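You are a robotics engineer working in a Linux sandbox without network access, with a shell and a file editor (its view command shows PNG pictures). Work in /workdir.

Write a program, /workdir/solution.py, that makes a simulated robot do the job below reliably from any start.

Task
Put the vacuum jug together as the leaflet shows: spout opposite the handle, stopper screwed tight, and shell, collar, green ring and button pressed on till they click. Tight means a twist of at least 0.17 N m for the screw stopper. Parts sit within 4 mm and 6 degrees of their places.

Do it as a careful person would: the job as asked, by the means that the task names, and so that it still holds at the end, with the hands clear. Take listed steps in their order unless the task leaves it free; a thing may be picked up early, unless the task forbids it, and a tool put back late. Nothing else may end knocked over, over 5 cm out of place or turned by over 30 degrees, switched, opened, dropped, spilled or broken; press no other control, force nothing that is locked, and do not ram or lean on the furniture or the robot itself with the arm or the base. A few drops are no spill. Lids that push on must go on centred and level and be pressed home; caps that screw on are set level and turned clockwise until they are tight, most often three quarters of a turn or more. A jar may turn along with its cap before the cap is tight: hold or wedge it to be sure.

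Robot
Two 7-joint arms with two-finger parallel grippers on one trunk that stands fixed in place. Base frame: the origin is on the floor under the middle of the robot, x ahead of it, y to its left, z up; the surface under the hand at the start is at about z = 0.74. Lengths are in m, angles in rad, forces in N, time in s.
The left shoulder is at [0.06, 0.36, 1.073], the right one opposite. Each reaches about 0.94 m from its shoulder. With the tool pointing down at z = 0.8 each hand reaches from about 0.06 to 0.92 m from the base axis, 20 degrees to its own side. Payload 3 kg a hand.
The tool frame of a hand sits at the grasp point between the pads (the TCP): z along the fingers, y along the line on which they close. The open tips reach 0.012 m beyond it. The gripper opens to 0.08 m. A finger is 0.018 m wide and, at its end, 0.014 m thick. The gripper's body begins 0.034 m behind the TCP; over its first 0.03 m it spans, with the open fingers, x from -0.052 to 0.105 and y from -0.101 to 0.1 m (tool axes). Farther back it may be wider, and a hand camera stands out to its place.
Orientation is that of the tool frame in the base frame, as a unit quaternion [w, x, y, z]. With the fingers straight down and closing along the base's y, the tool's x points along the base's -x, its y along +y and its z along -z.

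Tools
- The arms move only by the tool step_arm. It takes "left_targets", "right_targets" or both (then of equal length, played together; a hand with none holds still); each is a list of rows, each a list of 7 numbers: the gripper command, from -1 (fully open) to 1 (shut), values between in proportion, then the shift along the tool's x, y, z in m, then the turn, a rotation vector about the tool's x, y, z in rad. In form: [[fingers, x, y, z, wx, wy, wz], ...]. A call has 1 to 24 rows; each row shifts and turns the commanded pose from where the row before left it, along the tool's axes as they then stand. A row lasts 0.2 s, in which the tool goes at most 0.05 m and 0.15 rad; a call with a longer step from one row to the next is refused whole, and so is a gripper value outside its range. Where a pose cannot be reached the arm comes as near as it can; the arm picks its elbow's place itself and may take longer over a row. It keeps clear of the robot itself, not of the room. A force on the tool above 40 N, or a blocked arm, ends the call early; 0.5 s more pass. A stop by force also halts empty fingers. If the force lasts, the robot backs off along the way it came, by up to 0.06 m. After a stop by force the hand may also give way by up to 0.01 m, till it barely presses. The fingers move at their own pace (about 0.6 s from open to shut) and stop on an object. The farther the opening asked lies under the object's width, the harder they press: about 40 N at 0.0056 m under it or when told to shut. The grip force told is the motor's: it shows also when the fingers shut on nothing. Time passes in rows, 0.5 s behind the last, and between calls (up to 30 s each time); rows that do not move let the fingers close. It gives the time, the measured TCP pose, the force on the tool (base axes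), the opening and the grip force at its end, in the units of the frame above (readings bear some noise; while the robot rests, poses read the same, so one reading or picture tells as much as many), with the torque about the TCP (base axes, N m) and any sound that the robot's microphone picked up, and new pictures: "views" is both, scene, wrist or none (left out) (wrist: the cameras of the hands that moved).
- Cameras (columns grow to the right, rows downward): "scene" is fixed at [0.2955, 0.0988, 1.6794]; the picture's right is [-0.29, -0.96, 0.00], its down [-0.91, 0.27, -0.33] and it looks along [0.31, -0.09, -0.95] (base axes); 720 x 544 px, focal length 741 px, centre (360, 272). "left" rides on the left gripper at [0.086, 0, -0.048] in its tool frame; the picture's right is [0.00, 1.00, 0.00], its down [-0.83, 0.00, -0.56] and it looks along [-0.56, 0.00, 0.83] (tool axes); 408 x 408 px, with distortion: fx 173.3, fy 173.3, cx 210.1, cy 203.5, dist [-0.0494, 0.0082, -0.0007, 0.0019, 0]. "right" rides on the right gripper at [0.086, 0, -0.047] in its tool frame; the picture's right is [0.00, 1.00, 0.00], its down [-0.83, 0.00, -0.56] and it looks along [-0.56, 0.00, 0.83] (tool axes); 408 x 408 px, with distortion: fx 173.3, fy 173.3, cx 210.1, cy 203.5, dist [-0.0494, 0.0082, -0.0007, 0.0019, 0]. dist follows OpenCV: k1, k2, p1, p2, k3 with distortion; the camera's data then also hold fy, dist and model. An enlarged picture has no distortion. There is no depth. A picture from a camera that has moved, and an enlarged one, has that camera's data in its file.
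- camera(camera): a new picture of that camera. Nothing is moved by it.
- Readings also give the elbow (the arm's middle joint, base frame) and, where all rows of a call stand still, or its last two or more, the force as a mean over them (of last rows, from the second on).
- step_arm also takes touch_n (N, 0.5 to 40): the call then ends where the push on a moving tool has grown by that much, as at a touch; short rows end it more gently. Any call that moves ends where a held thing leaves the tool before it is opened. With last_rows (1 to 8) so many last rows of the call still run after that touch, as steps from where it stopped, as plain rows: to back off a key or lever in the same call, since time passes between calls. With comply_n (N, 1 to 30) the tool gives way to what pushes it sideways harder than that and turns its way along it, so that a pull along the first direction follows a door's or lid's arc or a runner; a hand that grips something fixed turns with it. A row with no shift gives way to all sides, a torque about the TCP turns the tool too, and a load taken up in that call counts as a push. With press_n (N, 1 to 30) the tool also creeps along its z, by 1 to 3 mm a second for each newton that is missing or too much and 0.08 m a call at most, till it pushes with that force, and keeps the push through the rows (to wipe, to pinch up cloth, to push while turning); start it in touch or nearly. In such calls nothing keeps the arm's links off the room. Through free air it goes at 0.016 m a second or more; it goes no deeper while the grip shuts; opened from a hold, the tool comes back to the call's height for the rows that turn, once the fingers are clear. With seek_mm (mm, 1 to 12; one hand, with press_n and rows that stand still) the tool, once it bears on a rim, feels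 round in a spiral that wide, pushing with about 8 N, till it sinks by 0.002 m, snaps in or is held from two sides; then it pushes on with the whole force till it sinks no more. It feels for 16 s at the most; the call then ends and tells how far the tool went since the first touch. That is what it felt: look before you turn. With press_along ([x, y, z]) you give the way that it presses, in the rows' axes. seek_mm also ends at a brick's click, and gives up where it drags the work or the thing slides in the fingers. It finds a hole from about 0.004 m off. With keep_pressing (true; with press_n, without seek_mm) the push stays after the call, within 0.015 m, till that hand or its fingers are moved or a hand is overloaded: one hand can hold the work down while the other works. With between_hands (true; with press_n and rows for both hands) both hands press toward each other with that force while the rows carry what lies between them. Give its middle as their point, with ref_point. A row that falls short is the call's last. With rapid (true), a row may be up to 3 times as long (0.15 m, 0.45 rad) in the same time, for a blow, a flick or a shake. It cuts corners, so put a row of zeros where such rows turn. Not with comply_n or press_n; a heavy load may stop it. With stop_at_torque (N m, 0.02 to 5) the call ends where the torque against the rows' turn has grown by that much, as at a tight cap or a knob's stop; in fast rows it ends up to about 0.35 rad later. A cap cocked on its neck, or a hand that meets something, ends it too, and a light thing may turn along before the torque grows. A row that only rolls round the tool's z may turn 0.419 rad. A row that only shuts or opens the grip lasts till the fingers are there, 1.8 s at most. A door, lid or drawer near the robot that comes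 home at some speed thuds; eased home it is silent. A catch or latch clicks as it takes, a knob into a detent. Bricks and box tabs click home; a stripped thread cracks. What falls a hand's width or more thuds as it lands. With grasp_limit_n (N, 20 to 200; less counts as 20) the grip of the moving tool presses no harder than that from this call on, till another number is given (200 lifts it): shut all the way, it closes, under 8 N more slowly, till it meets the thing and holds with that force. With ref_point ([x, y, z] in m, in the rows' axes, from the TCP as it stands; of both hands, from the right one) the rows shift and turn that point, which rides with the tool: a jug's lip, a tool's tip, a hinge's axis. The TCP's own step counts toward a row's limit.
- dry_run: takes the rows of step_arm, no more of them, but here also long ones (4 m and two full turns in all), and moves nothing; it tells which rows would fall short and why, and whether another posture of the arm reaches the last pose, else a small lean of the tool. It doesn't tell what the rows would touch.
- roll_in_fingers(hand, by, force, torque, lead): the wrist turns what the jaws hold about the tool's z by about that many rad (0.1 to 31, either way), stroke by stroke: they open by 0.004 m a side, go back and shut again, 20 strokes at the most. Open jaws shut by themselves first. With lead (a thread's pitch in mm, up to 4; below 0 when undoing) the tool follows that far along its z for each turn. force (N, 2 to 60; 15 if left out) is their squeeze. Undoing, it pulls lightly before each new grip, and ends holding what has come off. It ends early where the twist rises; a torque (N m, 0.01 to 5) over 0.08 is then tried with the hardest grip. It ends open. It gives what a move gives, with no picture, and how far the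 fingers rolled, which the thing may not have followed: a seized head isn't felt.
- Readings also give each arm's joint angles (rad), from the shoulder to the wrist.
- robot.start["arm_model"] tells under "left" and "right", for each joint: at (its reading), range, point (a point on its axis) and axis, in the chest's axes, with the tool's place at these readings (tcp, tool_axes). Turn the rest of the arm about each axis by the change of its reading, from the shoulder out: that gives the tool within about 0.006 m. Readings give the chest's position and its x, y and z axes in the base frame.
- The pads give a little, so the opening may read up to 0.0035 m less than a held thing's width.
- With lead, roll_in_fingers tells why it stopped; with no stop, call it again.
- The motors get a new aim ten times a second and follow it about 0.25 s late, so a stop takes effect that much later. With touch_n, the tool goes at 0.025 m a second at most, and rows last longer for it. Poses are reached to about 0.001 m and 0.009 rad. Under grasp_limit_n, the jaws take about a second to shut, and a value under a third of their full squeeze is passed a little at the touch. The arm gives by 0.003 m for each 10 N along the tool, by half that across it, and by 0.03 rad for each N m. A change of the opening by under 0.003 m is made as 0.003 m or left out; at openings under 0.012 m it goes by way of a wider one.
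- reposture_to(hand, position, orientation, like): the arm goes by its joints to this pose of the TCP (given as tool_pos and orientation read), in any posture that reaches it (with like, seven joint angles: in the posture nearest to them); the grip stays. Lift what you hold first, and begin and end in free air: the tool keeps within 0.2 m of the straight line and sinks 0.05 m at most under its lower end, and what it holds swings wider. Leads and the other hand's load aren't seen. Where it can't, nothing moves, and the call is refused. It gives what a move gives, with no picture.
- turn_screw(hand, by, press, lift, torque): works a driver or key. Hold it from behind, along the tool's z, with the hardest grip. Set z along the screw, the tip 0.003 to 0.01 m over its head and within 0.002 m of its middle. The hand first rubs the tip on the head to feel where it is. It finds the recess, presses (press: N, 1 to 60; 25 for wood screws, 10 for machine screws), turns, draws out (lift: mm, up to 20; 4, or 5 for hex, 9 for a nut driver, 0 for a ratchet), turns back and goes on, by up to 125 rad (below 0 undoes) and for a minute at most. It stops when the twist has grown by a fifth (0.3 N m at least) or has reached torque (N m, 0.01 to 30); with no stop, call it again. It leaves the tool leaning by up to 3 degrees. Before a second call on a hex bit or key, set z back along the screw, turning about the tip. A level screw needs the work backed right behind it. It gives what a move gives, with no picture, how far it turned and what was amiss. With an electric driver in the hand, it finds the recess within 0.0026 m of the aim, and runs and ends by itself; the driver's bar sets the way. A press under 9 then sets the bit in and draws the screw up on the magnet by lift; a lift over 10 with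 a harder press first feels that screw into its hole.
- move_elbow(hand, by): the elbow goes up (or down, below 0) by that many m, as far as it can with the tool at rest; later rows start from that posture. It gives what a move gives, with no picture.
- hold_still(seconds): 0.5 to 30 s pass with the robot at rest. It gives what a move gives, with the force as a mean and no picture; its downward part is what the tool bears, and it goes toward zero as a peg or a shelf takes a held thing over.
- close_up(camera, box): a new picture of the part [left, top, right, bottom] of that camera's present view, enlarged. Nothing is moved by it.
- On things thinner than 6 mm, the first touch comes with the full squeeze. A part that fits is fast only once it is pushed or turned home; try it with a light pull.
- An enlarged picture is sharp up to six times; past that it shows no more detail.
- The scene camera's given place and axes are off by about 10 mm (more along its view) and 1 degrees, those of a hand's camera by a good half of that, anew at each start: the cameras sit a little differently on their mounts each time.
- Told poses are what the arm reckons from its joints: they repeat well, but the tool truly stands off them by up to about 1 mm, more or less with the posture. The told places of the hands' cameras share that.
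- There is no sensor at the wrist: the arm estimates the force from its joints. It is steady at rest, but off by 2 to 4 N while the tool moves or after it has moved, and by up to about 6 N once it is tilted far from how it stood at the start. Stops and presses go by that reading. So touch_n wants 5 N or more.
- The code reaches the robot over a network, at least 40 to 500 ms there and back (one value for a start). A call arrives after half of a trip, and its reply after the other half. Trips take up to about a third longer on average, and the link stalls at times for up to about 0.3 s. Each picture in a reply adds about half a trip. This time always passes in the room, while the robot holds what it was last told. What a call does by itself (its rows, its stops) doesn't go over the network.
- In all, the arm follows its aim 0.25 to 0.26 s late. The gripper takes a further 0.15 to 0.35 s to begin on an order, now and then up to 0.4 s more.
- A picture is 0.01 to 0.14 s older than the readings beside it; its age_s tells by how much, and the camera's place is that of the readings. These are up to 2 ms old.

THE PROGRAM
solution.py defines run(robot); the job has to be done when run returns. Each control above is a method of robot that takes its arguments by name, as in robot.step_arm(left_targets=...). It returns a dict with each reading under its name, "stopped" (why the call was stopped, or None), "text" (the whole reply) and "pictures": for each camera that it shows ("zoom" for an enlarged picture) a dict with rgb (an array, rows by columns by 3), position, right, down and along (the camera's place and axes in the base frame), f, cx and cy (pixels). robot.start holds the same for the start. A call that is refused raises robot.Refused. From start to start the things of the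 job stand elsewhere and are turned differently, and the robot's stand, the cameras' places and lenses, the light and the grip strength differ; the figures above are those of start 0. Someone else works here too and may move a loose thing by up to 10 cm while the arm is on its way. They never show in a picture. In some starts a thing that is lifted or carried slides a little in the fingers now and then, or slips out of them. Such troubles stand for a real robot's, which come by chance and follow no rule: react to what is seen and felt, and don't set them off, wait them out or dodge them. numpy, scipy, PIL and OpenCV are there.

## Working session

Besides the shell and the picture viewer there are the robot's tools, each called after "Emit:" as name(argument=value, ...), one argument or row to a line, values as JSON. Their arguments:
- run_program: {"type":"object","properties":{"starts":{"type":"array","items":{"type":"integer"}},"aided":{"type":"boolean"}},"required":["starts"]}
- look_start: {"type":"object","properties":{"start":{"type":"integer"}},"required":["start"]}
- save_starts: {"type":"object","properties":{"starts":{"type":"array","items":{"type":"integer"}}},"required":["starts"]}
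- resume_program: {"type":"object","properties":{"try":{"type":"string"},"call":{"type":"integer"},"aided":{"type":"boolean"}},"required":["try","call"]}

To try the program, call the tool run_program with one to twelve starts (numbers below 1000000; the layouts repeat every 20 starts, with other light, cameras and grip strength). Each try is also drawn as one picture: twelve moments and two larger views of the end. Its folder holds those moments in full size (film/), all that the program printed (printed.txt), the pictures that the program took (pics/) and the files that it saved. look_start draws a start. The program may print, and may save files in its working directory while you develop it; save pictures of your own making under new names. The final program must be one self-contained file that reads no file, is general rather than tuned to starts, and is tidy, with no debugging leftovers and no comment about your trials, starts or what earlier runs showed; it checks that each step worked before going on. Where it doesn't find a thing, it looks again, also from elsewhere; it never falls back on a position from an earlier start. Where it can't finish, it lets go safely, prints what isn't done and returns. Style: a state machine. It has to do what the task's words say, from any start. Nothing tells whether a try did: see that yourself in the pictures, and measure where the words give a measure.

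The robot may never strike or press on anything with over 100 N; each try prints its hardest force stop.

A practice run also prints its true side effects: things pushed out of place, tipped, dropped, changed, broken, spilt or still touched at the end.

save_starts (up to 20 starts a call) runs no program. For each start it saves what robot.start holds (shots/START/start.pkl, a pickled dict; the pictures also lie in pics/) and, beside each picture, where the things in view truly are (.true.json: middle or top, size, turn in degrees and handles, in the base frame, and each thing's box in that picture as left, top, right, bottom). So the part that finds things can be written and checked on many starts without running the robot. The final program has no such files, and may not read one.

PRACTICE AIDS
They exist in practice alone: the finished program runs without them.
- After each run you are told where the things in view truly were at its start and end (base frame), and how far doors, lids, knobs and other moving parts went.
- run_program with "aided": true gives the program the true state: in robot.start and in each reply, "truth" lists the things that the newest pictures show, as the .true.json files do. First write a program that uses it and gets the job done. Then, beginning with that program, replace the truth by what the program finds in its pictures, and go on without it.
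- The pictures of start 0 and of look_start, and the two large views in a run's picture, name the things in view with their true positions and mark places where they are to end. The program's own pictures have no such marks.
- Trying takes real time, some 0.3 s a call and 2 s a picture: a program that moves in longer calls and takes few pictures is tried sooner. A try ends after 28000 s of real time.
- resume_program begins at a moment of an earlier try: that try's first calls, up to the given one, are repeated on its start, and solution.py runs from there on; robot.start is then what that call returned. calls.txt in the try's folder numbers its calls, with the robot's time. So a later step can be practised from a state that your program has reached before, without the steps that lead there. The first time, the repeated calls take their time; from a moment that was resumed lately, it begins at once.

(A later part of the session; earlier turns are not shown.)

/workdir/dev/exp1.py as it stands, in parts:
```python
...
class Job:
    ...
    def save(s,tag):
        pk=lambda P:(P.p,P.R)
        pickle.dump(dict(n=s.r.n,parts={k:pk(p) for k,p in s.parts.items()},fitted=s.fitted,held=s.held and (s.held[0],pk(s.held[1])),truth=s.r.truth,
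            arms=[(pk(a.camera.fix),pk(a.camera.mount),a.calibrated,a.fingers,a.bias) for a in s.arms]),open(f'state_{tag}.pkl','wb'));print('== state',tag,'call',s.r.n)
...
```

Emit:
run_program(
  starts=[300,301,302,303,304,305,306,307],
)

```text
start 300: the program ran to its end; ended at 1020 s after 692 calls; force stops 0; side effects: none; picture: runs/084_start300/film.png
truly, at the start (base frame, m): jug foot middle [0.626, 0.016, 0.757], turned -93.0 degrees; liner cushion middle [0.533, -0.083, 0.748], turned -13.0 degrees; mirrored flask liner middle [0.714, 0.221, 0.822], turned -39.0 degrees; neck seal middle [0.466, 0.048, 0.747], turned 33.0 degrees; tea leaf basket middle [0.677, -0.076, 0.781], turned 84.0 degrees; steel jug shell middle [0.553, 0.23, 0.781], turned -96.0 degrees; spout collar middle [0.57, -0.178, 0.763], turned -103.0 degrees; screw stopper middle [0.376, 0.086, 0.762], turned 160.0 degrees; marker ring middle [0.474, -0.192, 0.745], turned 4.0 degrees; pouring button middle [0.619, -0.075, 0.751], turned 175.0 degrees; oval serving board middle [0.668, -0.51, 0.832], turned -90.0 degrees; oval serving board middle [0.726, -0.51, 0.832], turned -90.0 degrees; oval serving board middle [0.784, -0.51, 0.832], turned -90.0 degrees; board holder middle [0.754, -0.51, 0.777], turned -90.0 degrees; jug leaflet middle [0.847, -0.083, 0.873], turned -94.0 degrees
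truly, at the end (base frame, m): jug foot middle [0.626, 0.017, 0.757], turned -118.0 degrees; steel jug shell middle [0.633, 0.041, 0.84], turned -106.0 degrees; spout collar middle [0.623, 0.008, 0.934], turned -107.0 degrees; screw stopper middle [0.626, 0.017, 0.96], turned 157.0 degrees; marker ring middle [0.626, 0.017, 0.98], turned -4.0 degrees; pouring button middle [0.626, 0.017, 0.984], turned -44.0 degrees; oval serving board middle [0.668, -0.51, 0.832], turned -90.0 degrees
aim: the seal has left the fingers
approach: the ring is no longer where it was
aim: the ring has left the fingers
The jug is put together.

start 301: the program ran to its end; ended at 955 s after 576 calls; force stops 0; side effects: none; picture: runs/084_start301/film.png
truly, at the start (base frame, m): jug foot middle [0.324, -0.055, 0.757], turned 61.0 degrees; liner cushion middle [0.53, 0.083, 0.748], turned 151.0 degrees; mirrored flask liner middle [0.599, 0.24, 0.822], turned -15.0 degrees; neck seal middle [0.575, -0.079, 0.747], turned 168.0 degrees; tea leaf basket middle [0.416, -0.197, 0.781], turned 159.0 degrees; steel jug shell middle [0.371, 0.163, 0.781], turned 72.0 degrees; spout collar middle [0.472, -0.087, 0.763], turned -145.0 degrees; screw stopper middle [0.304, -0.266, 0.762], turned 76.0 degrees; marker ring middle [0.452, 0.013, 0.745], turned 79.0 degrees; pouring button middle [0.569, -0.283, 0.751], turned 155.0 degrees; oval serving board middle [0.568, -0.51, 0.832], turned -90.0 degrees; oval serving board middle [0.626, -0.51, 0.832], turned -90.0 degrees; oval serving board middle [0.684, -0.51, 0.832], turned -90.0 degrees; jug leaflet middle [0.794, -0.012, 0.873], turned -89.0 degrees; oval serving board middle [0.742, -0.51, 0.832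], turned -90.0 degrees; board holder middle [0.654, -0.51, 0.777], turned -90.0 degrees
truly, at the end (base frame, m): jug foot middle [0.324, -0.055, 0.757], turned 21.0 degrees; liner cushion middle [0.324, -0.056, 0.753], turned -129.0 degrees; mirrored flask liner middle [0.325, -0.055, 0.843], turned -96.0 degrees; neck seal middle [0.325, -0.055, 0.926], turned 148.0 degrees; tea leaf basket middle [0.325, -0.055, 0.924], turned 98.0 degrees; steel jug shell middle [0.326, -0.031, 0.84], turned -94.0 degrees; spout collar middle [0.323, -0.065, 0.934], turned -93.0 degrees; screw stopper middle [0.324, -0.055, 0.96], turned 34.0 degrees; marker ring middle [0.324, -0.055, 0.98], turned -163.0 degrees; pouring button middle [0.324, -0.055, 0.984], turned -128.0 degrees; oval serving board middle [0.568, -0.51, 0.832], turned -90.0 degrees; oval serving board middle [0.626, -0.51, 0.832], turned -90.0 degrees; oval serving board middle [0.684, -0.51, 0.832], turned -90.0 degrees
approach: the button is no longer where it was
The jug is put together.

start 302: the program ran to its end; ended at 1098 s after 638 calls; force stops 0; side effects: none; picture: runs/084_start302/film.png
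truly, at the start (base frame, m): jug foot middle [0.514, 0.069, 0.757], turned -94.0 degrees; liner cushion middle [0.59, 0.192, 0.748], turned -89.0 degrees; mirrored flask liner middle [0.639, 0.284, 0.822], turned 173.0 degrees; neck seal middle [0.649, 0.009, 0.747], turned 31.0 degrees; tea leaf basket middle [0.63, -0.142, 0.781], turned -138.0 degrees; steel jug shell middle [0.335, 0.266, 0.781], turned -28.0 degrees; spout collar middle [0.516, -0.076, 0.763], turned 125.0 degrees; screw stopper middle [0.378, 0.038, 0.762], turned -166.0 degrees; marker ring middle [0.426, -0.2, 0.745], turned 109.0 degrees; pouring button middle [0.602, -0.064, 0.751], turned -112.0 degrees; oval serving board middle [0.618, -0.46, 0.832], turned -90.0 degrees; oval serving board middle [0.676, -0.46, 0.832], turned -90.0 degrees; jug leaflet middle [0.826, -0.054, 0.873], turned -96.0 degrees; oval serving board middle [0.734, -0.46, 0.832], turned -90.0 degrees
truly, at the end (base frame, m): jug foot middle [0.515, 0.069, 0.757], turned -137.0 degrees; mirrored flask liner middle [0.516, 0.069, 0.843], turned 91.0 degrees; neck seal middle [0.516, 0.068, 0.926], turned -146.0 degrees; tea leaf basket middle [0.516, 0.069, 0.924], turned -159.0 degrees; steel jug shell middle [0.538, 0.078, 0.84], turned -157.0 degrees; spout collar middle [0.506, 0.065, 0.934], turned -157.0 degrees; screw stopper middle [0.515, 0.069, 0.96], turned 112.0 degrees; marker ring middle [0.515, 0.069, 0.98], turned 129.0 degrees; pouring button middle [0.515, 0.069, 0.985], turned -52.0 degrees; oval serving board middle [0.618, -0.46, 0.832], turned -90.0 degrees
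approach: the collar is no longer where it was
The jug is put together.

start 303: the program ran to its end; ended at 1180 s after 746 calls; force stops 0; side effects: none; picture: runs/084_start303/film.png
truly, at the start (base frame, m): jug foot middle [0.455, 0.156, 0.757], turned -115.0 degrees; liner cushion middle [0.491, 0.006, 0.748], turned -145.0 degrees; mirrored flask liner middle [0.592, 0.299, 0.822], turned -88.0 degrees; neck seal middle [0.611, -0.066, 0.747], turned -136.0 degrees; tea leaf basket middle [0.434, -0.219, 0.781], turned 3.0 degrees; steel jug shell middle [0.361, 0.377, 0.781], turned -129.0 degrees; spout collar middle [0.271, -0.075, 0.763], turned -78.0 degrees; screw stopper middle [0.374, 0.005, 0.762], turned 119.0 degrees; marker ring middle [0.378, -0.08, 0.745], turned -55.0 degrees; pouring button middle [0.273, 0.114, 0.751], turned 122.0 degrees; oval serving board middle [0.568, -0.41, 0.832], turned -90.0 degrees; oval serving board middle [0.626, -0.41, 0.832], turned -90.0 degrees; oval serving board middle [0.684, -0.41, 0.832], turned -90.0 degrees; oval serving board middle [0.742, -0.41, 0.832], turned -90.0 degrees; board holder middle [0.654, -0.41, 0.777], turned -90.0 degrees; jug leaflet middle [0.813, 0.021, 0.873], turned -89.0 degrees
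truly, at the end (base frame, m): jug foot middle [0.454, 0.158, 0.757], turned -138.0 degrees; steel jug shell middle [0.47, 0.177, 0.84], turned -128.0 degrees; spout collar middle [0.448, 0.15, 0.934], turned -128.0 degrees; screw stopper middle [0.454, 0.158, 0.96], turned 136.0 degrees; marker ring middle [0.454, 0.158, 0.98], turned -38.0 degrees; pouring button middle [0.454, 0.158, 0.984], turned 141.0 degrees; oval serving board middle [0.568, -0.41, 0.832], turned -90.0 degrees; oval serving board middle [0.626, -0.41, 0.832], turned -90.0 degrees
sleeve: the shell does not sit right in the fingers
sleeve: the shell does not sit right in the fingers
sleeve: the shell does not sit right in the fingers
set_aside: the shell has left the fingers
aim: the ring has left the fingers
aim: the button has left the fingers
The jug is put together.

start 304: the program ran to its end; ended at 862 s after 575 calls; force stops 0; side effects: none; picture: runs/084_start304/film.png
truly, at the start (base frame, m): jug foot middle [0.581, -0.014, 0.757], turned 45.0 degrees; liner cushion middle [0.51, -0.142, 0.748], turned 13.0 degrees; mirrored flask liner middle [0.658, 0.277, 0.822], turned -121.0 degrees; neck seal middle [0.443, 0.005, 0.747], turned 134.0 degrees; tea leaf basket middle [0.382, -0.075, 0.781], turned -144.0 degrees; steel jug shell middle [0.434, 0.242, 0.781], turned 161.0 degrees; spout collar middle [0.451, 0.11, 0.763], turned 100.0 degrees; screw stopper middle [0.386, -0.154, 0.762], turned -144.0 degrees; marker ring middle [0.501, -0.233, 0.745], turned 21.0 degrees; pouring button middle [0.301, -0.121, 0.751], turned -99.0 degrees; oval serving board middle [0.618, -0.46, 0.832], turned -90.0 degrees; oval serving board middle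 [0.676, -0.46, 0.832], turned -90.0 degrees; jug leaflet middle [0.866, 0.031, 0.873], turned -81.0 degrees; oval serving board middle [0.734, -0.46, 0.832], turned -90.0 degrees; board holder middle [0.704, -0.46, 0.777], turned -90.0 degrees; oval serving board middle [0.792, -0.46, 0.832], turned -90.0 degrees
truly, at the end (base frame, m): jug foot middle [0.578, -0.015, 0.757], turned 22.0 degrees; mirrored flask liner middle [0.578, -0.014, 0.843], turned -163.0 degrees; neck seal middle [0.577, -0.014, 0.926], turned 27.0 degrees; tea leaf basket middle [0.577, -0.014, 0.924], turned -161.0 degrees; steel jug shell middle [0.595, 0.003, 0.84], turned -133.0 degrees; spout collar middle [0.571, -0.022, 0.934], turned -133.0 degrees; screw stopper middle [0.578, -0.015, 0.96], turned -166.0 degrees; marker ring middle [0.578, -0.015, 0.98], turned 62.0 degrees; pouring button middle [0.578, -0.015, 0.984], turned -99.0 degrees; oval serving board middle [0.618, -0.46, 0.832], turned -90.0 degrees
pick: the shell has left the fingers
The jug is put together.

start 305: the program ran to its end; ended at 798 s after 471 calls; force stops 0; side effects: none; picture: runs/084_start305/film.png
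truly, at the start (base frame, m): jug foot middle [0.491, 0.087, 0.757], turned 1.0 degrees; liner cushion middle [0.622, 0.073, 0.748], turned 16.0 degrees; mirrored flask liner middle [0.518, 0.235, 0.822], turned 73.0 degrees; neck seal middle [0.365, 0.09, 0.747], turned -3.0 degrees; tea leaf basket middle [0.39, -0.106, 0.781], turned -142.0 degrees; steel jug shell middle [0.352, 0.226, 0.781], turned 108.0 degrees; spout collar middle [0.547, -0.042, 0.763], turned -179.0 degrees; screw stopper middle [0.449, -0.221, 0.762], turned 120.0 degrees; marker ring middle [0.301, -0.122, 0.745], turned -171.0 degrees; pouring button middle [0.381, 0.026, 0.751], turned 70.0 degrees; oval serving board middle [0.568, -0.46, 0.832], turned -90.0 degrees; oval serving board middle [0.626, -0.46, 0.832], turned -90.0 degrees; oval serving board middle [0.684, -0.46, 0.832], turned -90.0 degrees; oval serving board middle [0.742, -0.46, 0.832], turned -90.0 degrees; board holder middle [0.654, -0.46, 0.777], turned -90.0 degrees; jug leaflet middle [0.82, 0.029, 0.873], turned -75.0 degrees
truly, at the end (base frame, m): jug foot middle [0.491, 0.088, 0.757], turned -22.0 degrees; liner cushion middle [0.491, 0.088, 0.753], turned -87.0 degrees; mirrored flask liner middle [0.49, 0.088, 0.843], turned 31.0 degrees; neck seal middle [0.49, 0.087, 0.926], turned -63.0 degrees; tea leaf basket middle [0.49, 0.087, 0.924], turned -145.0 degrees; steel jug shell middle [0.504, 0.109, 0.84], turned -121.0 degrees; spout collar middle [0.486, 0.079, 0.934], turned -121.0 degrees; screw stopper middle [0.491, 0.088, 0.96], turned 116.0 degrees; marker ring middle [0.491, 0.088, 0.98], turned -161.0 degrees; pouring button middle [0.491, 0.088, 0.984], turned 10.0 degrees; oval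 serving board middle [0.568, -0.46, 0.832], turned -90.0 degrees; oval serving board middle [0.626, -0.46, 0.832], turned -90.0 degrees
The jug is put together.

start 306: the program ran to its end; ended at 1351 s after 692 calls; force stops 0; side effects: none; picture: runs/084_start306/film.png
truly, at the start (base frame, m): jug foot middle [0.61, 0.05, 0.757], turned -64.0 degrees; liner cushion middle [0.751, -0.043, 0.748], turned -40.0 degrees; mirrored flask liner middle [0.652, 0.24, 0.822], turned 75.0 degrees; neck seal middle [0.429, 0.039, 0.747], turned -102.0 degrees; tea leaf basket middle [0.598, -0.243, 0.781], turned -118.0 degrees; steel jug shell middle [0.486, 0.23, 0.781], turned 161.0 degrees; spout collar middle [0.422, -0.082, 0.763], turned -68.0 degrees; screw stopper middle [0.516, -0.223, 0.762], turned -95.0 degrees; marker ring middle [0.716, -0.127, 0.745], turned 154.0 degrees; pouring button middle [0.626, -0.182, 0.751], turned -119.0 degrees; oval serving board middle [0.718, -0.46, 0.832], turned -90.0 degrees; oval serving board middle [0.776, -0.46, 0.832], turned -90.0 degrees; oval serving board middle [0.834, -0.46, 0.832], turned -90.0 degrees; board holder middle [0.804, -0.46, 0.777], turned -90.0 degrees; oval serving board middle [0.892, -0.46, 0.832], turned -90.0 degrees; jug leaflet middle [0.909, -0.036, 0.873], turned -91.0 degrees
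truly, at the end (base frame, m): jug foot middle [0.611, 0.05, 0.757], turned -86.0 degrees; steel jug shell middle [0.618, 0.073, 0.84], turned -107.0 degrees; spout collar middle [0.608, 0.04, 0.934], turned -107.0 degrees; screw stopper middle [0.611, 0.05, 0.96], turned -107.0 degrees; marker ring middle [0.611, 0.05, 0.98], turned 174.0 degrees; pouring button middle [0.611, 0.05, 0.984], turned 7.0 degrees
aim: the cushion has left the fingers
aim: the seal has left the fingers
pick: the button has left the fingers
The jug is put together.

start 307: the program ran to its end; ended at 717 s after 514 calls; force stops 0; side effects: none; picture: runs/084_start307/film.png
truly, at the start (base frame, m): jug foot middle [0.544, -0.08, 0.757], turned -92.0 degrees; liner cushion middle [0.665, -0.046, 0.748], turned 47.0 degrees; mirrored flask liner middle [0.697, 0.121, 0.822], turned 76.0 degrees; neck seal middle [0.634, -0.286, 0.747], turned 93.0 degrees; tea leaf basket middle [0.728, -0.159, 0.781], turned 58.0 degrees; steel jug shell middle [0.487, 0.096, 0.781], turned -174.0 degrees; spout collar middle [0.415, -0.068, 0.763], turned -164.0 degrees; screw stopper middle [0.427, -0.263, 0.762], turned -179.0 degrees; marker ring middle [0.526, -0.419, 0.745], turned -52.0 degrees; pouring button middle [0.346, -0.233, 0.751], turned 55.0 degrees; oval serving board middle [0.668, -0.61, 0.832], turned -90.0 degrees; oval serving board middle [0.726, -0.61, 0.832], turned -90.0 degrees; jug leaflet middle [0.891, -0.134, 0.873], turned -86.0 degrees
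truly, at the end (base frame, m): jug foot middle [0.545, -0.079, 0.757], turned -115.0 degrees; liner cushion middle [0.544, -0.079, 0.753], turned 84.0 degrees; mirrored flask liner middle [0.546, -0.079, 0.843], turned 33.0 degrees; neck seal middle [0.546, -0.079, 0.926], turned 94.0 degrees; tea leaf basket middle [0.546, -0.078, 0.924], turned 59.0 degrees; steel jug shell middle [0.567, -0.067, 0.84], turned -152.0 degrees; spout collar middle [0.536, -0.084, 0.934], turned -151.0 degrees; screw stopper middle [0.545, -0.079, 0.96], turned 179.0 degrees; marker ring middle [0.545, -0.079, 0.98], turned -12.0 degrees; pouring button middle [0.545, -0.079, 0.985], turned 75.0 degrees; oval serving board middle [0.668, -0.61, 0.832], turned -90.0 degrees
The jug is put together.
```

View /workdir/runs/084_start303/film.png

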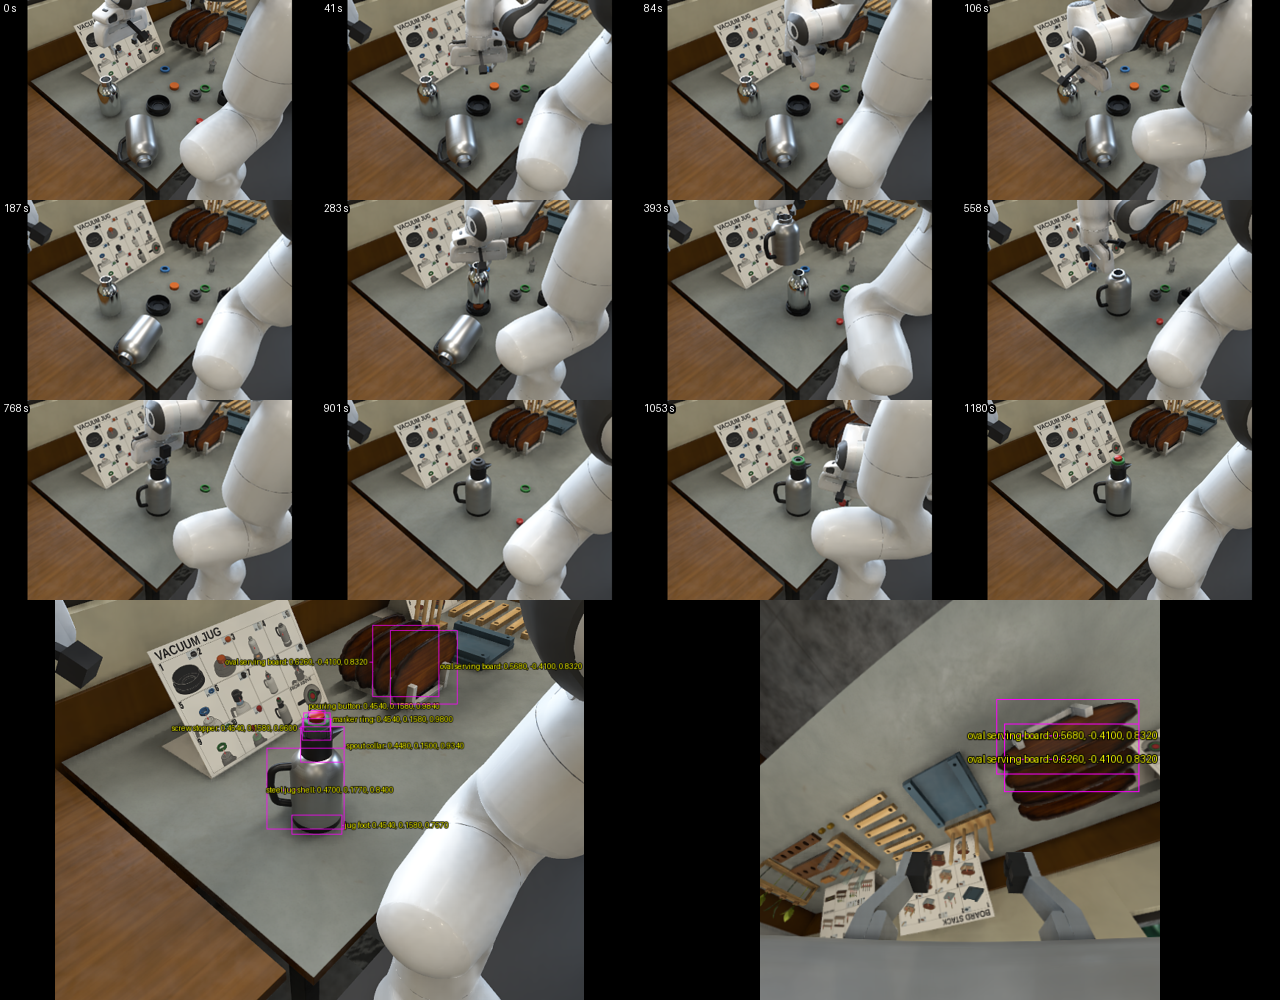

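```bash
cd /workdir; head -c 600 runs/084_start303/calls.txt; echo; grep -n -i -E "left the tool|thud|snap|pop" runs/084_start30*/calls.txt | cut -c1-160 | head -20; ls runs/084_start303/pics | wc -l; ls runs/084_start303/pics | head
```

```text
1 3.5 s step_arm
2 4.5 s move_elbow
3 6.5 s step_arm
4 6.7 s camera
5 9.1 s step_arm
6 9.3 s camera
7 11.7 s step_arm
8 11.9 s camera
9 14.2 s step_arm
10 15.1 s move_elbow
11 15.3 s camera
12 19.4 s step_arm
13 20.8 s move_elbow
14 23.7 s step_arm
15 23.8 s camera
16 26.1 s step_arm
17 26.3 s camera
18 28.6 s step_arm
19 28.7 s camera
20 31.1 s step_arm
21 32.1 s move_elbow
22 32.2 s camera
23 40.8 s step_arm
24 41.7 s move_elbow
25 41.9 s close_up
26 43.8 s step_arm
27 44.7 s move_elbow
28 44.9 s close_up
29 47.6 s step_arm
30 48.7 s move_elbow
31 48.8 s close_up
32 51.3 s step_arm
33 51.5 s
422
000_left.json
000_left.png
000_right.json
000_right.png
000_scene.json
000_scene.png
005_left.json
005_left.png
007_left.json
007_left.png
```

```bash
cd /workdir && awk '$2>340 && $2<470' runs/084_start303/calls.txt | tr '\n' ';' | sed 's/ s / /g; s/step_arm/sa/g; s/close_up/CU/g; s/move_elbow/me/g'; echo; ls runs/084_start303/pics/*.png | xargs -n1 basename | tr '\n' ' ' | cut -c1-1500
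```

```text
193 340.7 sa;194 343.2 sa;195 344.4 sa;196 345.7 sa;197 347.1 sa;198 352.7 sa;199 354.6 sa;200 354.7 dry_run;201 360.6 sa;202 361.9 sa;203 363.1 me;204 363.3 CU;205 365.2 sa;206 365.3 CU;207 366.7 sa;208 368.7 sa;209 370.3 sa;210 371.8 sa;211 371.9 CU;212 372.2 CU;213 372.6 dry_run;214 378.1 sa;215 378.2 CU;216 381.0 sa;217 381.1 CU;218 382.5 sa;219 382.7 dry_run;220 385.3 sa;221 385.5 CU;222 388.3 sa;223 388.4 CU;224 389.8 sa;225 390.0 dry_run;226 392.6 sa;227 392.8 CU;228 395.7 sa;229 395.8 CU;230 397.2 sa;231 397.4 dry_run;232 400.9 sa;233 402.3 me;234 403.4 sa;235 404.7 sa;236 405.9 sa;237 411.0 sa;238 412.3 me;239 412.4 camera;240 414.9 sa;241 415.1 camera;242 417.5 sa;243 417.6 camera;244 420.0 sa;245 420.1 camera;246 424.0 sa;247 425.3 me;248 428.6 sa;249 429.9 me;250 432.1 sa;251 433.3 reposture_to;252 435.4 sa;253 436.3 me;254 436.5 camera;255 438.9 sa;256 439.1 camera;257 441.4 sa;258 441.5 camera;259 443.9 sa;260 444.9 me;261 445.1 camera;
000_left.png 000_right.png 000_scene.png 005_left.png 007_left.png 010_left.png 013_left.png 018_right.png 021_right.png 023_right.png 027_right.png 031_zoom.png 034_zoom.png 038_zoom.png 040_zoom.png 043_zoom.png 045_zoom.png 049_zoom.png 053_zoom.png 055_zoom.png 061_zoom.png 064_zoom.png 067_zoom.png 069_zoom.png 077_zoom.png 079_zoom.png 082_zoom.png 084_zoom.png 087_zoom.png 097_zoom.png 099_zoom.png 108_right.png 110_right.png 112_right.png 114_right.png 123_left.png 126_left.png 128_left.png 131_left.png 136_zoom.png 138_zoom.png 144_zoom.png 147_zoom.png 149_zoom.png 151_zoom.png 153_zoom.png 155_zoom.png 162_zoom.png 164_zoom.png 167_zoom.png 170_zoom.png 175_zoom.png 178_zoom.png 181_zoom.png 183_zoom.png 185_zoom.png 187_zoom.png 189_zoom.png 191_zoom.png 193_zoom.png 195_zoom.png 202_zoom.png 204_zoom.png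 208_zoom.png 211_zoom.png 216_zoom.png 223_zoom.png 236_zoom.png 238_zoom.png 244_zoom.png 245_zoom.png 248_zoom.png 250_zoom.png 254_zoom.png 256_zoom.png 261_zoom.png 263_zoom.png 273_right.png 276_right.png 278_right.png 280_right.png 289_left.png 292_left.png 294_left.png 297_left.png 305_zoom.png 307_zoom.png 312_zoom.png 313_zoom.png 316_zoom.png 319_zoom.png 320_zoom.png 324_zoom.png 325_zoom.png 327_zoom.png 328_zoom.png 330_zoom.png 331_zoom.png 333_zoom.png 334_zoom.png 336_zoom.png 337_zoom.png 352_zoom.png 354_zoom.png 355_zoom.png 359_zoom.png 361_zoom.png 366_zoom.png 371_zoom.png 373_zoom.png 375_zoom.png 377_zoom.png 383_zoom.png 385_zoom.png 386_
```

```bash
cd /workdir && python3 - <<'EOF'
from PIL import Image
ims=[Image.open(f'runs/084_start303/pics/{n}_zoom.png').convert('RGB').resize((320,320)) for n in (244,245,248,250,256,263,312,313)]
W=Image.new('RGB',(1280,640))
for i,m in enumerate(ims): W.paste(m,(i%4*320,i//4*320))
W.save('v/s303.png')
EOF
cat src/b_shapes.py | sed -n 95,178p
```

```text
            out = r * unit(np.cross(b - a, eye - a))
            lines.append(straight(a + out, b + out, spacing))
            if r:
                lines.append(straight(b - out, a - out, spacing))
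        points, tangents = (np.vstack(part) for part in zip(*lines))
        numbers = np.concatenate([np.full(len(edge[0]), i) for i, edge in enumerate(lines)])
        seen = (points[:, 2] >= self.zone[0]) & (points[:, 2] <= self.zone[1])
        seen[seen] = ~self.hidden(points[seen], eye)
        return points[seen], tangents[seen], numbers[seen]


HANDLE = [(-53, 0, 128), (-81, 0, 127), (-90, 0, 118), (-93, 0, 85), (-87, 0, 47), (-77, 0, 39), (-53, 0, 36)]
SPOUT = [(27.5, -12.6, 46.8), (50.2, -4.0, 47.8), (50.2, 4.0, 47.8), (27.5, 12.6, 46.8)]

SHAPES = {
    "foot": Shape(
        [(0, 0), (52.5, 0), (52.5, 17), (48, 17), (48, 32.8), (47.1, 34), (45.7, 34), (45.7, 5),
         (25.6, 5), (25.6, 11), (23.3, 11), (22.3, 10), (22.3, 5), (0, 5)],
        [(52.5, 0), (52.5, 17), (47.1, 34), (45.7, 34), (25.6, 11), (23.3, 11), (22.3, 5)]),
    "cushion": Shape(
        [(0, 0), (20.8, 0), (21.6, 1), (21.6, 15), (20.8, 16), (0, 16)],
        [(21.6, 1), (20.8, 16)], [(21.6, 15)]),
    "liner": Shape(
        [(0, 0), (39, 0), (43, 5), (43, 111), (40, 120), (33, 131), (22, 142), (22, 164), (18, 164),
         (18, 140), (40, 112), (40, 6), (0, 6)],
        [(43, 5), (22, 142), (22, 164), (18, 164)], [(43, 111), (40, 120), (33, 131)]),
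    "shell": Shape(
        [(52.5, 0), (52.5, 126), (45, 143), (26, 154), (26, 167), (25, 168), (22.8, 168),
         (22.8, 151), (42, 140), (48.5, 125), (48.5, 0)],
        [(52.5, 0), (48.5, 0), (26, 167), (25, 168), (22.8, 168)],
        [(52.5, 126), (45, 143)], [(a, b, 7.5) for a, b in zip(HANDLE, HANDLE[1:])]),
    "seal": Shape(
        [(14.5, 0), (17.3, 0), (17.3, 6), (24.6, 6), (24.6, 13), (23.7, 14), (14.5, 14)],
        [(14.5, 0), (17.3, 0), (24.6, 6), (24.6, 13), (23.7, 14), (14.5, 14)]),
    "collar": Shape(
        [(26.6, 0), (30, 0), (30, 45.5), (28.7, 47), (21.4, 47), (20.2, 45.9), (20.2, 25), (26.6, 25)],
        [(26.6, 0), (30, 0), (28.7, 47), (21.4, 47), (20.2, 45.9), (20.2, 25)],
        [(30, 45.5)], [(a, b, 0) for a, b in zip(SPOUT, SPOUT[1:])]),
    "basket": Shape(
        [(0, 0), (11.5, 0), (14, 3), (14, 50), (19.25, 50), (19.25, 53), (4, 53), (4, 81.5), (2.8, 83), (0, 83)],
        [(14, 3), (19.25, 50), (19.25, 53), (2.8, 83)]),
    "stopper": Shape(
        [(7, 0), (18, 0), (19.2, 1.5), (19.2, 18.5), (25.2, 18.5), (25.2, 35), (24, 36), (16, 36),
         (16, 43), (15.1, 44), (9.55, 44), (9.55, 34), (0, 34), (0, 20), (7, 20)],
        [(19.2, 1.5), (25.2, 18.5), (24, 36), (16, 36), (16, 43), (15.1, 44), (9.55, 44)]),
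    "ring": Shape(
        [(16.5, 0), (23.5, 0), (23.5, 9.5), (22.1, 11), (16.5, 11)],
        [(23.5, 0), (16.5, 0), (23.5, 9.5), (22.1, 11), (16.5, 11)]),
    "button": Shape(
        [(0, 0), (8, 0), (9, 1.2), (9, 9.2), (14, 9.2), (14, 19), (8, 21), (0, 21.6)],
        [(9, 1.2), (14, 9.2), (14, 19)]),
}

# What is measured of a part from close by: while it is loose, and once it is in the jug.
CLOSE = {name: shape.round_part({"liner": 0.145, "shell": 0.155}.get(name, -MM)) for name, shape in SHAPES.items()}
FITTED = {**CLOSE, **{name: SHAPES[name].round_part(low) for name, low in
                      [("cushion", 0.008), ("seal", 0.005), ("basket", 0.052), ("stopper", 0.03), ("ring", 0.005)]}}
POINTERS = {"shell": SHAPES["shell"].rods_alone(1), "collar": SHAPES["collar"].rods_alone()}
SKIRT = SHAPES["shell"].round_part(high=0.05)
SEAL_BORE = SHAPES["seal"].round_part()
SEAL_BORE.rims = np.array([(14.5, 14), (14.5, 0)]) * MM

LEAFLET_CORNERS = [(0, -210, 0), (0, 210, 0), (134, 210, 265), (134, -210, 265)]
LEAFLET = Shape([(0, 0), (1, 0), (1, 1), (0, 1)], [],
                rods=[(LEAFLET_CORNERS[i - 1], LEAFLET_CORNERS[i], 0) for i in range(4)])
LEAFLET.hull = np.array(LEAFLET_CORNERS + [(193, -210, 0), (193, 210, 0)]) * MM
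LEAFLET.cloud = np.vstack([line(point, point + [0, 0.42, 0], 0.012) for point in line(*LEAFLET.hull[[0, 3]], 0.012)])


def top(name, pose):
    return pose.place(SHAPES[name].height * UP)


def summit(name, pose):
    """The higher end of a part's axis."""
    return max(pose.p, top(name, pose), key=lambda point: point[2])


def gap_under(name, pose):
    return pose.place(SHAPES[name].hull)[:, 2].min() - TABLE_Z


def on_table(name, pose):
    return pose.raised(-gap_under(name, pose))
```

View /workdir/v/s303.png

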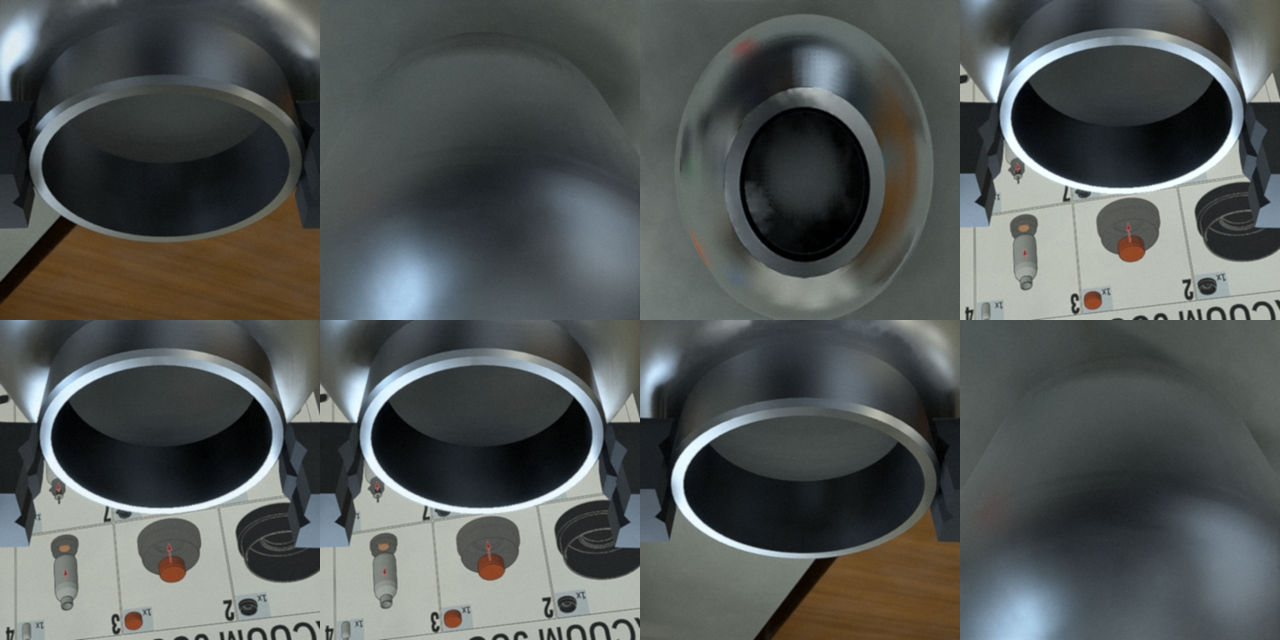

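Emit:
run_program(
  starts=[308,309,310,311,312,313,314,315],
)

```text
start 308: the program ran to its end; ended at 747 s after 499 calls; force stops 0; side effects: none; picture: runs/085_start308/film.png
truly, at the start (base frame, m): jug foot middle [0.579, 0.048, 0.757], turned 173.0 degrees; liner cushion middle [0.498, -0.193, 0.748], turned 66.0 degrees; mirrored flask liner middle [0.654, 0.284, 0.822], turned 95.0 degrees; neck seal middle [0.531, -0.069, 0.747], turned 39.0 degrees; tea leaf basket middle [0.376, -0.241, 0.781], turned -76.0 degrees; steel jug shell middle [0.387, 0.301, 0.781], turned -81.0 degrees; spout collar middle [0.395, -0.062, 0.763], turned -29.0 degrees; screw stopper middle [0.569, 0.183, 0.762], turned -82.0 degrees; marker ring middle [0.649, -0.131, 0.745], turned -4.0 degrees; pouring button middle [0.309, -0.067, 0.751], turned 24.0 degrees; oval serving board middle [0.618, -0.46, 0.832], turned -90.0 degrees; oval serving board middle [0.676, -0.46, 0.832], turned -90.0 degrees; oval serving board middle [0.734, -0.46, 0.832], turned -90.0 degrees; board holder middle [0.704, -0.46, 0.777], turned -90.0 degrees; oval serving board middle [0.792, -0.46, 0.832], turned -90.0 degrees; jug leaflet middle [0.842, -0.066, 0.873], turned -85.0 degrees
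truly, at the end (base frame, m): jug foot middle [0.578, 0.049, 0.757], turned 132.0 degrees; liner cushion middle [0.579, 0.049, 0.753], turned 25.0 degrees; mirrored flask liner middle [0.578, 0.05, 0.843], turned 34.0 degrees; neck seal middle [0.579, 0.051, 0.926], turned -2.0 degrees; tea leaf basket middle [0.578, 0.05, 0.924], turned -97.0 degrees; steel jug shell middle [0.563, 0.069, 0.84], turned -52.0 degrees; spout collar middle [0.585, 0.042, 0.934], turned -51.0 degrees; screw stopper middle [0.578, 0.049, 0.96], turned -103.0 degrees; marker ring middle [0.578, 0.049, 0.98], turned 16.0 degrees; pouring button middle [0.578, 0.049, 0.984], turned 3.0 degrees; oval serving board middle [0.618, -0.46, 0.832], turned -90.0 degrees
The jug is put together.

start 309: the program ran to its end; ended at 842 s after 500 calls; force stops 0; side effects: none; picture: runs/085_start309/film.png
truly, at the start (base frame, m): jug foot middle [0.518, 0.146, 0.757], turned -81.0 degrees; liner cushion middle [0.669, -0.085, 0.748], turned -76.0 degrees; mirrored flask liner middle [0.649, 0.263, 0.822], turned -174.0 degrees; neck seal middle [0.455, -0.115, 0.747], turned 0.0 degrees; tea leaf basket middle [0.564, 0.042, 0.781], turned 38.0 degrees; steel jug shell middle [0.5, 0.321, 0.781], turned 175.0 degrees; spout collar middle [0.474, -0.232, 0.763], turned 158.0 degrees; screw stopper middle [0.492, 0.016, 0.762], turned -95.0 degrees; marker ring middle [0.401, 0.104, 0.745], turned -117.0 degrees; pouring button middle [0.381, -0.1, 0.751], turned 138.0 degrees; oval serving board middle [0.668, -0.41, 0.832], turned -90.0 degrees; oval serving board middle [0.726, -0.41, 0.832], turned -90.0 degrees; oval serving board middle [0.784, -0.41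, 0.832], turned -90.0 degrees; jug leaflet middle [0.883, 0.066, 0.873], turned -85.0 degrees; board holder middle [0.754, -0.41, 0.777], turned -90.0 degrees; oval serving board middle [0.842, -0.41, 0.832], turned -90.0 degrees
truly, at the end (base frame, m): jug foot middle [0.52, 0.147, 0.757], turned -103.0 degrees; liner cushion middle [0.521, 0.147, 0.753], turned 82.0 degrees; mirrored flask liner middle [0.521, 0.147, 0.843], turned 145.0 degrees; neck seal middle [0.521, 0.147, 0.926], turned 97.0 degrees; tea leaf basket middle [0.521, 0.147, 0.924], turned -24.0 degrees; steel jug shell middle [0.533, 0.168, 0.84], turned -121.0 degrees; spout collar middle [0.515, 0.139, 0.934], turned -120.0 degrees; screw stopper middle [0.52, 0.147, 0.96], turned -117.0 degrees; marker ring middle [0.52, 0.147, 0.98], turned -177.0 degrees; pouring button middle [0.52, 0.147, 0.985], turned 138.0 degrees
Not sure: the spout does not seem to be opposite the handle.

start 310: the program ran to its end; ended at 893 s after 556 calls; force stops 0; side effects: none; picture: runs/085_start310/film.png
truly, at the start (base frame, m): jug foot middle [0.549, -0.088, 0.757], turned -81.0 degrees; liner cushion middle [0.391, -0.013, 0.748], turned -112.0 degrees; mirrored flask liner middle [0.564, 0.14, 0.822], turned 92.0 degrees; neck seal middle [0.338, -0.243, 0.747], turned -18.0 degrees; tea leaf basket middle [0.481, 0.029, 0.781], turned 68.0 degrees; steel jug shell middle [0.391, 0.151, 0.781], turned 76.0 degrees; spout collar middle [0.347, -0.1, 0.763], turned -174.0 degrees; screw stopper middle [0.428, -0.239, 0.762], turned -164.0 degrees; marker ring middle [0.664, 0.007, 0.745], turned 0.0 degrees; pouring button middle [0.608, -0.254, 0.751],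 turned 162.0 degrees; oval serving board middle [0.618, -0.56, 0.832], turned -90.0 degrees; oval serving board middle [0.676, -0.56, 0.832], turned -90.0 degrees; jug leaflet middle [0.869, -0.024, 0.873], turned -76.0 degrees; oval serving board middle [0.734, -0.56, 0.832], turned -90.0 degrees
truly, at the end (base frame, m): jug foot middle [0.549, -0.088, 0.757], turned -103.0 degrees; liner cushion middle [0.55, -0.089, 0.753], turned -94.0 degrees; mirrored flask liner middle [0.549, -0.089, 0.843], turned 50.0 degrees; neck seal middle [0.549, -0.09, 0.926], turned -80.0 degrees; tea leaf basket middle [0.549, -0.089, 0.924], turned 47.0 degrees; steel jug shell middle [0.573, -0.083, 0.84], turned -167.0 degrees; spout collar middle [0.539, -0.091, 0.934], turned -166.0 degrees; screw stopper middle [0.549, -0.088, 0.96], turned 173.0 degrees; marker ring middle [0.549, -0.088, 0.98], turned -63.0 degrees; pouring button middle [0.549, -0.088, 0.984], turned -178.0 degrees; oval serving board middle [0.618, -0.56, 0.832], turned -90.0 degrees; oval serving board middle [0.676, -0.56, 0.832], turned -90.0 degrees
approach: the liner is no longer where it was
The jug is put together.

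start 311: the program ran to its end; ended at 1046 s after 557 calls; force stops 0; side effects: none; picture: runs/085_start311/film.png
truly, at the start (base frame, m): jug foot middle [0.463, 0.011, 0.757], turned -95.0 degrees; liner cushion middle [0.589, 0.024, 0.748], turned 91.0 degrees; mirrored flask liner middle [0.556, 0.177, 0.822], turned 175.0 degrees; neck seal middle [0.369, -0.269, 0.747], turned 87.0 degrees; tea leaf basket middle [0.595, -0.055, 0.781], turned 104.0 degrees; steel jug shell middle [0.315, 0.127, 0.781], turned 154.0 degrees; spout collar middle [0.463, -0.152, 0.763], turned 28.0 degrees; screw stopper middle [0.317, -0.108, 0.762], turned 38.0 degrees; marker ring middle [0.589, -0.184, 0.745], turned -172.0 degrees; pouring button middle [0.54, -0.27, 0.751], turned -70.0 degrees; oval serving board middle [0.568, -0.51, 0.832], turned -90.0 degrees; oval serving board middle [0.626, -0.51, 0.832], turned -90.0 degrees; oval serving board middle [0.684, -0.51, 0.832], turned -90.0 degrees; oval serving board middle [0.742, -0.51, 0.832], turned -90.0 degrees; board holder middle [0.654, -0.51, 0.777], turned -90.0 degrees; jug leaflet middle [0.778, -0.112, 0.873], turned -94.0 degrees
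truly, at the end (base frame, m): jug foot middle [0.462, 0.015, 0.757], turned -115.0 degrees; mirrored flask liner middle [0.463, 0.016, 0.843], turned 134.0 degrees; neck seal middle [0.463, 0.016, 0.926], turned 84.0 degrees; tea leaf basket middle [0.462, 0.016, 0.924], turned -157.0 degrees; steel jug shell middle [0.465, 0.04, 0.84], turned -96.0 degrees; spout collar middle [0.461, 0.005, 0.934], turned -96.0 degrees; screw stopper middle [0.462, 0.015, 0.96], turned 16.0 degrees; marker ring middle [0.462, 0.015, 0.98], turned -132.0 degrees; pouring button middle [0.462, 0.015, 0.984], turned 72.0 degrees; oval serving board middle [0.568, -0.51, 0.832], turned -90.0 degrees; oval serving board middle [0.626, -0.51, 0.832], turned -90.0 degrees; oval serving board middle [0.684, -0.51, 0.832], turned -90.0 degrees
pick: the shell has left the fingers
approach: the shell is no longer where it was
The jug is put together.

start 312: the program ran to its end; ended at 965 s after 530 calls; force stops 0; side effects: none; picture: runs/085_start312/film.png
truly, at the start (base frame, m): jug foot middle [0.445, 0.048, 0.757], turned -91.0 degrees; liner cushion middle [0.545, -0.303, 0.748], turned 147.0 degrees; mirrored flask liner middle [0.611, 0.184, 0.822], turned 29.0 degrees; neck seal middle [0.604, 0.047, 0.747], turned -108.0 degrees; tea leaf basket middle [0.456, -0.181, 0.781], turned 12.0 degrees; steel jug shell middle [0.433, 0.2, 0.824], turned -31.0 degrees; spout collar middle [0.442, -0.101, 0.763], turned -171.0 degrees; screw stopper middle [0.269, 0.04, 0.762], turned 6.0 degrees; marker ring middle [0.27, -0.077, 0.745], turned -14.0 degrees; pouring button middle [0.325, -0.222, 0.751], turned 64.0 degrees; jug leaflet middle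 [0.794, 0.037, 0.873], turned -91.0 degrees; oval serving board middle [0.568, -0.51, 0.832], turned -90.0 degrees; oval serving board middle [0.626, -0.51, 0.832], turned -90.0 degrees
truly, at the end (base frame, m): jug foot middle [0.446, 0.048, 0.757], turned -113.0 degrees; liner cushion middle [0.447, 0.049, 0.753], turned -156.0 degrees; mirrored flask liner middle [0.446, 0.048, 0.843], turned -14.0 degrees; neck seal middle [0.447, 0.048, 0.926], turned -167.0 degrees; tea leaf basket middle [0.447, 0.048, 0.924], turned 10.0 degrees; steel jug shell middle [0.465, 0.063, 0.84], turned -143.0 degrees; spout collar middle [0.438, 0.042, 0.934], turned -142.0 degrees; screw stopper middle [0.446, 0.048, 0.96], turned 4.0 degrees; marker ring middle [0.446, 0.048, 0.98], turned -14.0 degrees; pouring button middle [0.446, 0.048, 0.984], turned 84.0 degrees; oval serving board middle [0.568, -0.51, 0.832], turned -90.0 degrees; oval serving board middle [0.626, -0.51, 0.832], turned -90.0 degrees; oval serving board middle [0.684, -0.51, 0.832], turned -90.0 degrees
The jug is put together.

start 313: the program ran to its end; ended at 778 s after 516 calls; force stops 0; side effects: none; picture: runs/085_start313/film.png
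truly, at the start (base frame, m): jug foot middle [0.541, -0.098, 0.757], turned -11.0 degrees; liner cushion middle [0.589, -0.223, 0.748], turned -177.0 degrees; mirrored flask liner middle [0.664, 0.144, 0.822], turned -57.0 degrees; neck seal middle [0.537, 0.08, 0.747], turned -172.0 degrees; tea leaf basket middle [0.456, -0.281, 0.781], turned 107.0 degrees; steel jug shell middle [0.437, 0.277, 0.781], turned 26.0 degrees; spout collar middle [0.386, 0.022, 0.763], turned 177.0 degrees; screw stopper middle [0.426, -0.127, 0.762], turned 59.0 degrees; marker ring middle [0.653, -0.123, 0.745], turned -76.0 degrees; pouring button middle [0.732, -0.02, 0.751], turned -122.0 degrees; oval serving board middle [0.668, -0.46, 0.832], turned -90.0 degrees; oval serving board middle [0.726, -0.46, 0.832], turned -90.0 degrees; oval serving board middle [0.784, -0.46, 0.832], turned -90.0 degrees; board holder middle [0.754, -0.46, 0.777], turned -90.0 degrees; oval serving board middle [0.842, -0.46, 0.832], turned -90.0 degrees
truly, at the end (base frame, m): jug foot middle [0.54, -0.098, 0.757], turned -34.0 degrees; liner cushion middle [0.54, -0.098, 0.753], turned -119.0 degrees; mirrored flask liner middle [0.54, -0.099, 0.843], turned -98.0 degrees; neck seal middle [0.54, -0.1, 0.926], turned 169.0 degrees; tea leaf basket middle [0.54, -0.1, 0.924], turned 104.0 degrees; steel jug shell middle [0.561, -0.112, 0.84], turned 147.0 degrees; spout collar middle [0.532, -0.093, 0.934], turned 148.0 degrees; screw stopper middle [0.54, -0.098, 0.96], turned 76.0 degrees; marker ring middle [0.54, -0.098, 0.98], turned 164.0 degrees; pouring button middle [0.54, -0.098, 0.984], turned -22.0 degrees; oval serving board middle [0.668, -0.46, 0.832], turned -90.0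 degrees
The jug is put together.

start 314: the program ran to its end; ended at 922 s after 510 calls; force stops 0; side effects: none; picture: runs/085_start314/film.png
truly, at the start (base frame, m): jug foot middle [0.47, 0.01, 0.757], turned -41.0 degrees; liner cushion middle [0.485, -0.132, 0.748], turned -24.0 degrees; mirrored flask liner middle [0.558, 0.189, 0.822], turned -103.0 degrees; neck seal middle [0.416, -0.212, 0.747], turned -163.0 degrees; tea leaf basket middle [0.356, -0.126, 0.781], turned -96.0 degrees; steel jug shell middle [0.312, 0.2, 0.781], turned 13.0 degrees; spout collar middle [0.323, 0.004, 0.763], turned -46.0 degrees; screw stopper middle [0.399, -0.309, 0.762], turned 11.0 degrees; marker ring middle [0.284, -0.109, 0.745], turned 153.0 degrees; pouring button middle [0.617, 0.006, 0.751], turned 52.0 degrees; jug leaflet middle [0.821, -0.062, 0.873], turned -89.0 degrees; oval serving board middle [0.626, -0.56, 0.832], turned -90.0 degrees; oval serving board middle [0.684, -0.56, 0.832], turned -90.0 degrees; oval serving board middle [0.568, -0.56, 0.832], turned -90.0 degrees; oval serving board middle [0.742, -0.56, 0.832], turned -90.0 degrees; board holder middle [0.654, -0.56, 0.777], turned -90.0 degrees
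truly, at the end (base frame, m): jug foot middle [0.469, 0.01, 0.757], turned -64.0 degrees; liner cushion middle [0.469, 0.01, 0.753], turned -46.0 degrees; mirrored flask liner middle [0.469, 0.011, 0.843], turned -145.0 degrees; neck seal middle [0.468, 0.011, 0.926], turned 117.0 degrees; tea leaf basket middle [0.469, 0.011, 0.924], turned -118.0 degrees; steel jug shell middle [0.486, 0.028, 0.84], turned -133.0 degrees; spout collar middle [0.462, 0.003, 0.934], turned -133.0 degrees; screw stopper middle [0.469, 0.01, 0.96], turned 9.0 degrees; marker ring middle [0.469, 0.01, 0.98], turned 133.0 degrees; pouring button middle [0.469, 0.01, 0.984], turned -8.0 degrees; oval serving board middle [0.568, -0.56, 0.832], turned -90.0 degrees; oval serving board middle [0.626, -0.56, 0.832], turned -90.0 degrees; oval serving board middle [0.684, -0.56, 0.832], turned -90.0 degrees
The jug is put together.

start 315: the program ran to its end; ended at 864 s after 566 calls; force stops 0; side effects: none; picture: runs/085_start315/film.png
truly, at the start (base frame, m): jug foot middle [0.609, 0.134, 0.757], turned -19.0 degrees; liner cushion middle [0.675, -0.083, 0.748], turned -129.0 degrees; mirrored flask liner middle [0.624, 0.283, 0.822], turned -55.0 degrees; neck seal middle [0.58, -0.148, 0.747], turned -144.0 degrees; tea leaf basket middle [0.642, 0.02, 0.781], turned -142.0 degrees; steel jug shell middle [0.387, 0.25, 0.781], turned 32.0 degrees; spout collar middle [0.465, 0.015, 0.763], turned 36.0 degrees; screw stopper middle [0.438, 0.117, 0.762], turned -125.0 degrees; marker ring middle [0.473, -0.144, 0.745], turned -107.0 degrees; pouring button middle [0.373, 0.037, 0.751], turned -142.0 degrees; jug leaflet middle [0.841, 0.05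, 0.873], turned -85.0 degrees; oval serving board middle [0.618, -0.46, 0.832], turned -90.0 degrees; oval serving board middle [0.676, -0.46, 0.832], turned -90.0 degrees; oval serving board middle [0.734, -0.46, 0.832], turned -90.0 degrees
truly, at the end (base frame, m): jug foot middle [0.608, 0.135, 0.757], turned -61.0 degrees; steel jug shell middle [0.619, 0.156, 0.84], turned -118.0 degrees; spout collar middle [0.603, 0.126, 0.934], turned -119.0 degrees; screw stopper middle [0.608, 0.135, 0.96], turned -164.0 degrees; marker ring middle [0.608, 0.135, 0.98], turned 15.0 degrees; pouring button middle [0.608, 0.135, 0.985], turned -121.0 degrees; oval serving board middle [0.618, -0.46, 0.832], turned -90.0 degrees
approach: the liner is no longer where it was
aim: the ring has left the fingers
The jug is put together.
```

```bash
cd /workdir && cp solution.py /tmp/final_084.py && cat src/f_find.py | sed -n 1,110p | grep -n -A22 "def turned_to_fit"; grep -n -A22 "def turned_to_fit" src/c_view.py; python3 dev/mk.py h dev/spy.py
```

```text
207:def turned_to_fit(views, shape, pose, reach):
208-    """An upright shell or collar, turned by up to reach to where its handle or spout shows."""
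209-    rods, step = shape.rods_alone(), max(reach / 30, 0.015)
210-    poses = [pose.turned(by) for by in np.arange(-reach, reach, step)]
211-    pose, _ = best_match(views, rods, poses, np.zeros((1, 3)), 0.03 * step, 3)
212-    return fit(views, rods, pose, doubt(0, 0, 0, step), pose)
213-
214-
215-def calibrate(camera, views, foot):
216-    """Corrects the camera's place on the hand so that all its views show the foot in one place.
217-
218-    Returns that place and the number of views that agree on it.
219-    """
220-    shape = SHAPES["foot"]
221-    for reach, tilt in ((0.028, 0.015), (0.006, 0.004), (0.001, 0.001)):
222-        found = [fit([view], shape, home_in([view], shape, foot, [reach] * 3), doubt(reach, reach, tilt))
223-                 for view in views]
224-        rays = np.array([view.pose.local(pose.place(shape.middle)) for view, (pose, _) in zip(views, found)])
225-        weights = np.array([quality for _, quality in found]) ** 2 / (0.1 * MM + reach / 30)
226-
227-        def misses(x):
228-            fix, middle = Pose(x[:3], turn(x[3:6])), [x[6], x[7], TABLE_Z + shape.middle[2]]
229-            miss = np.array([(view.told @ fix).local(middle) for view in views]) - rays
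```

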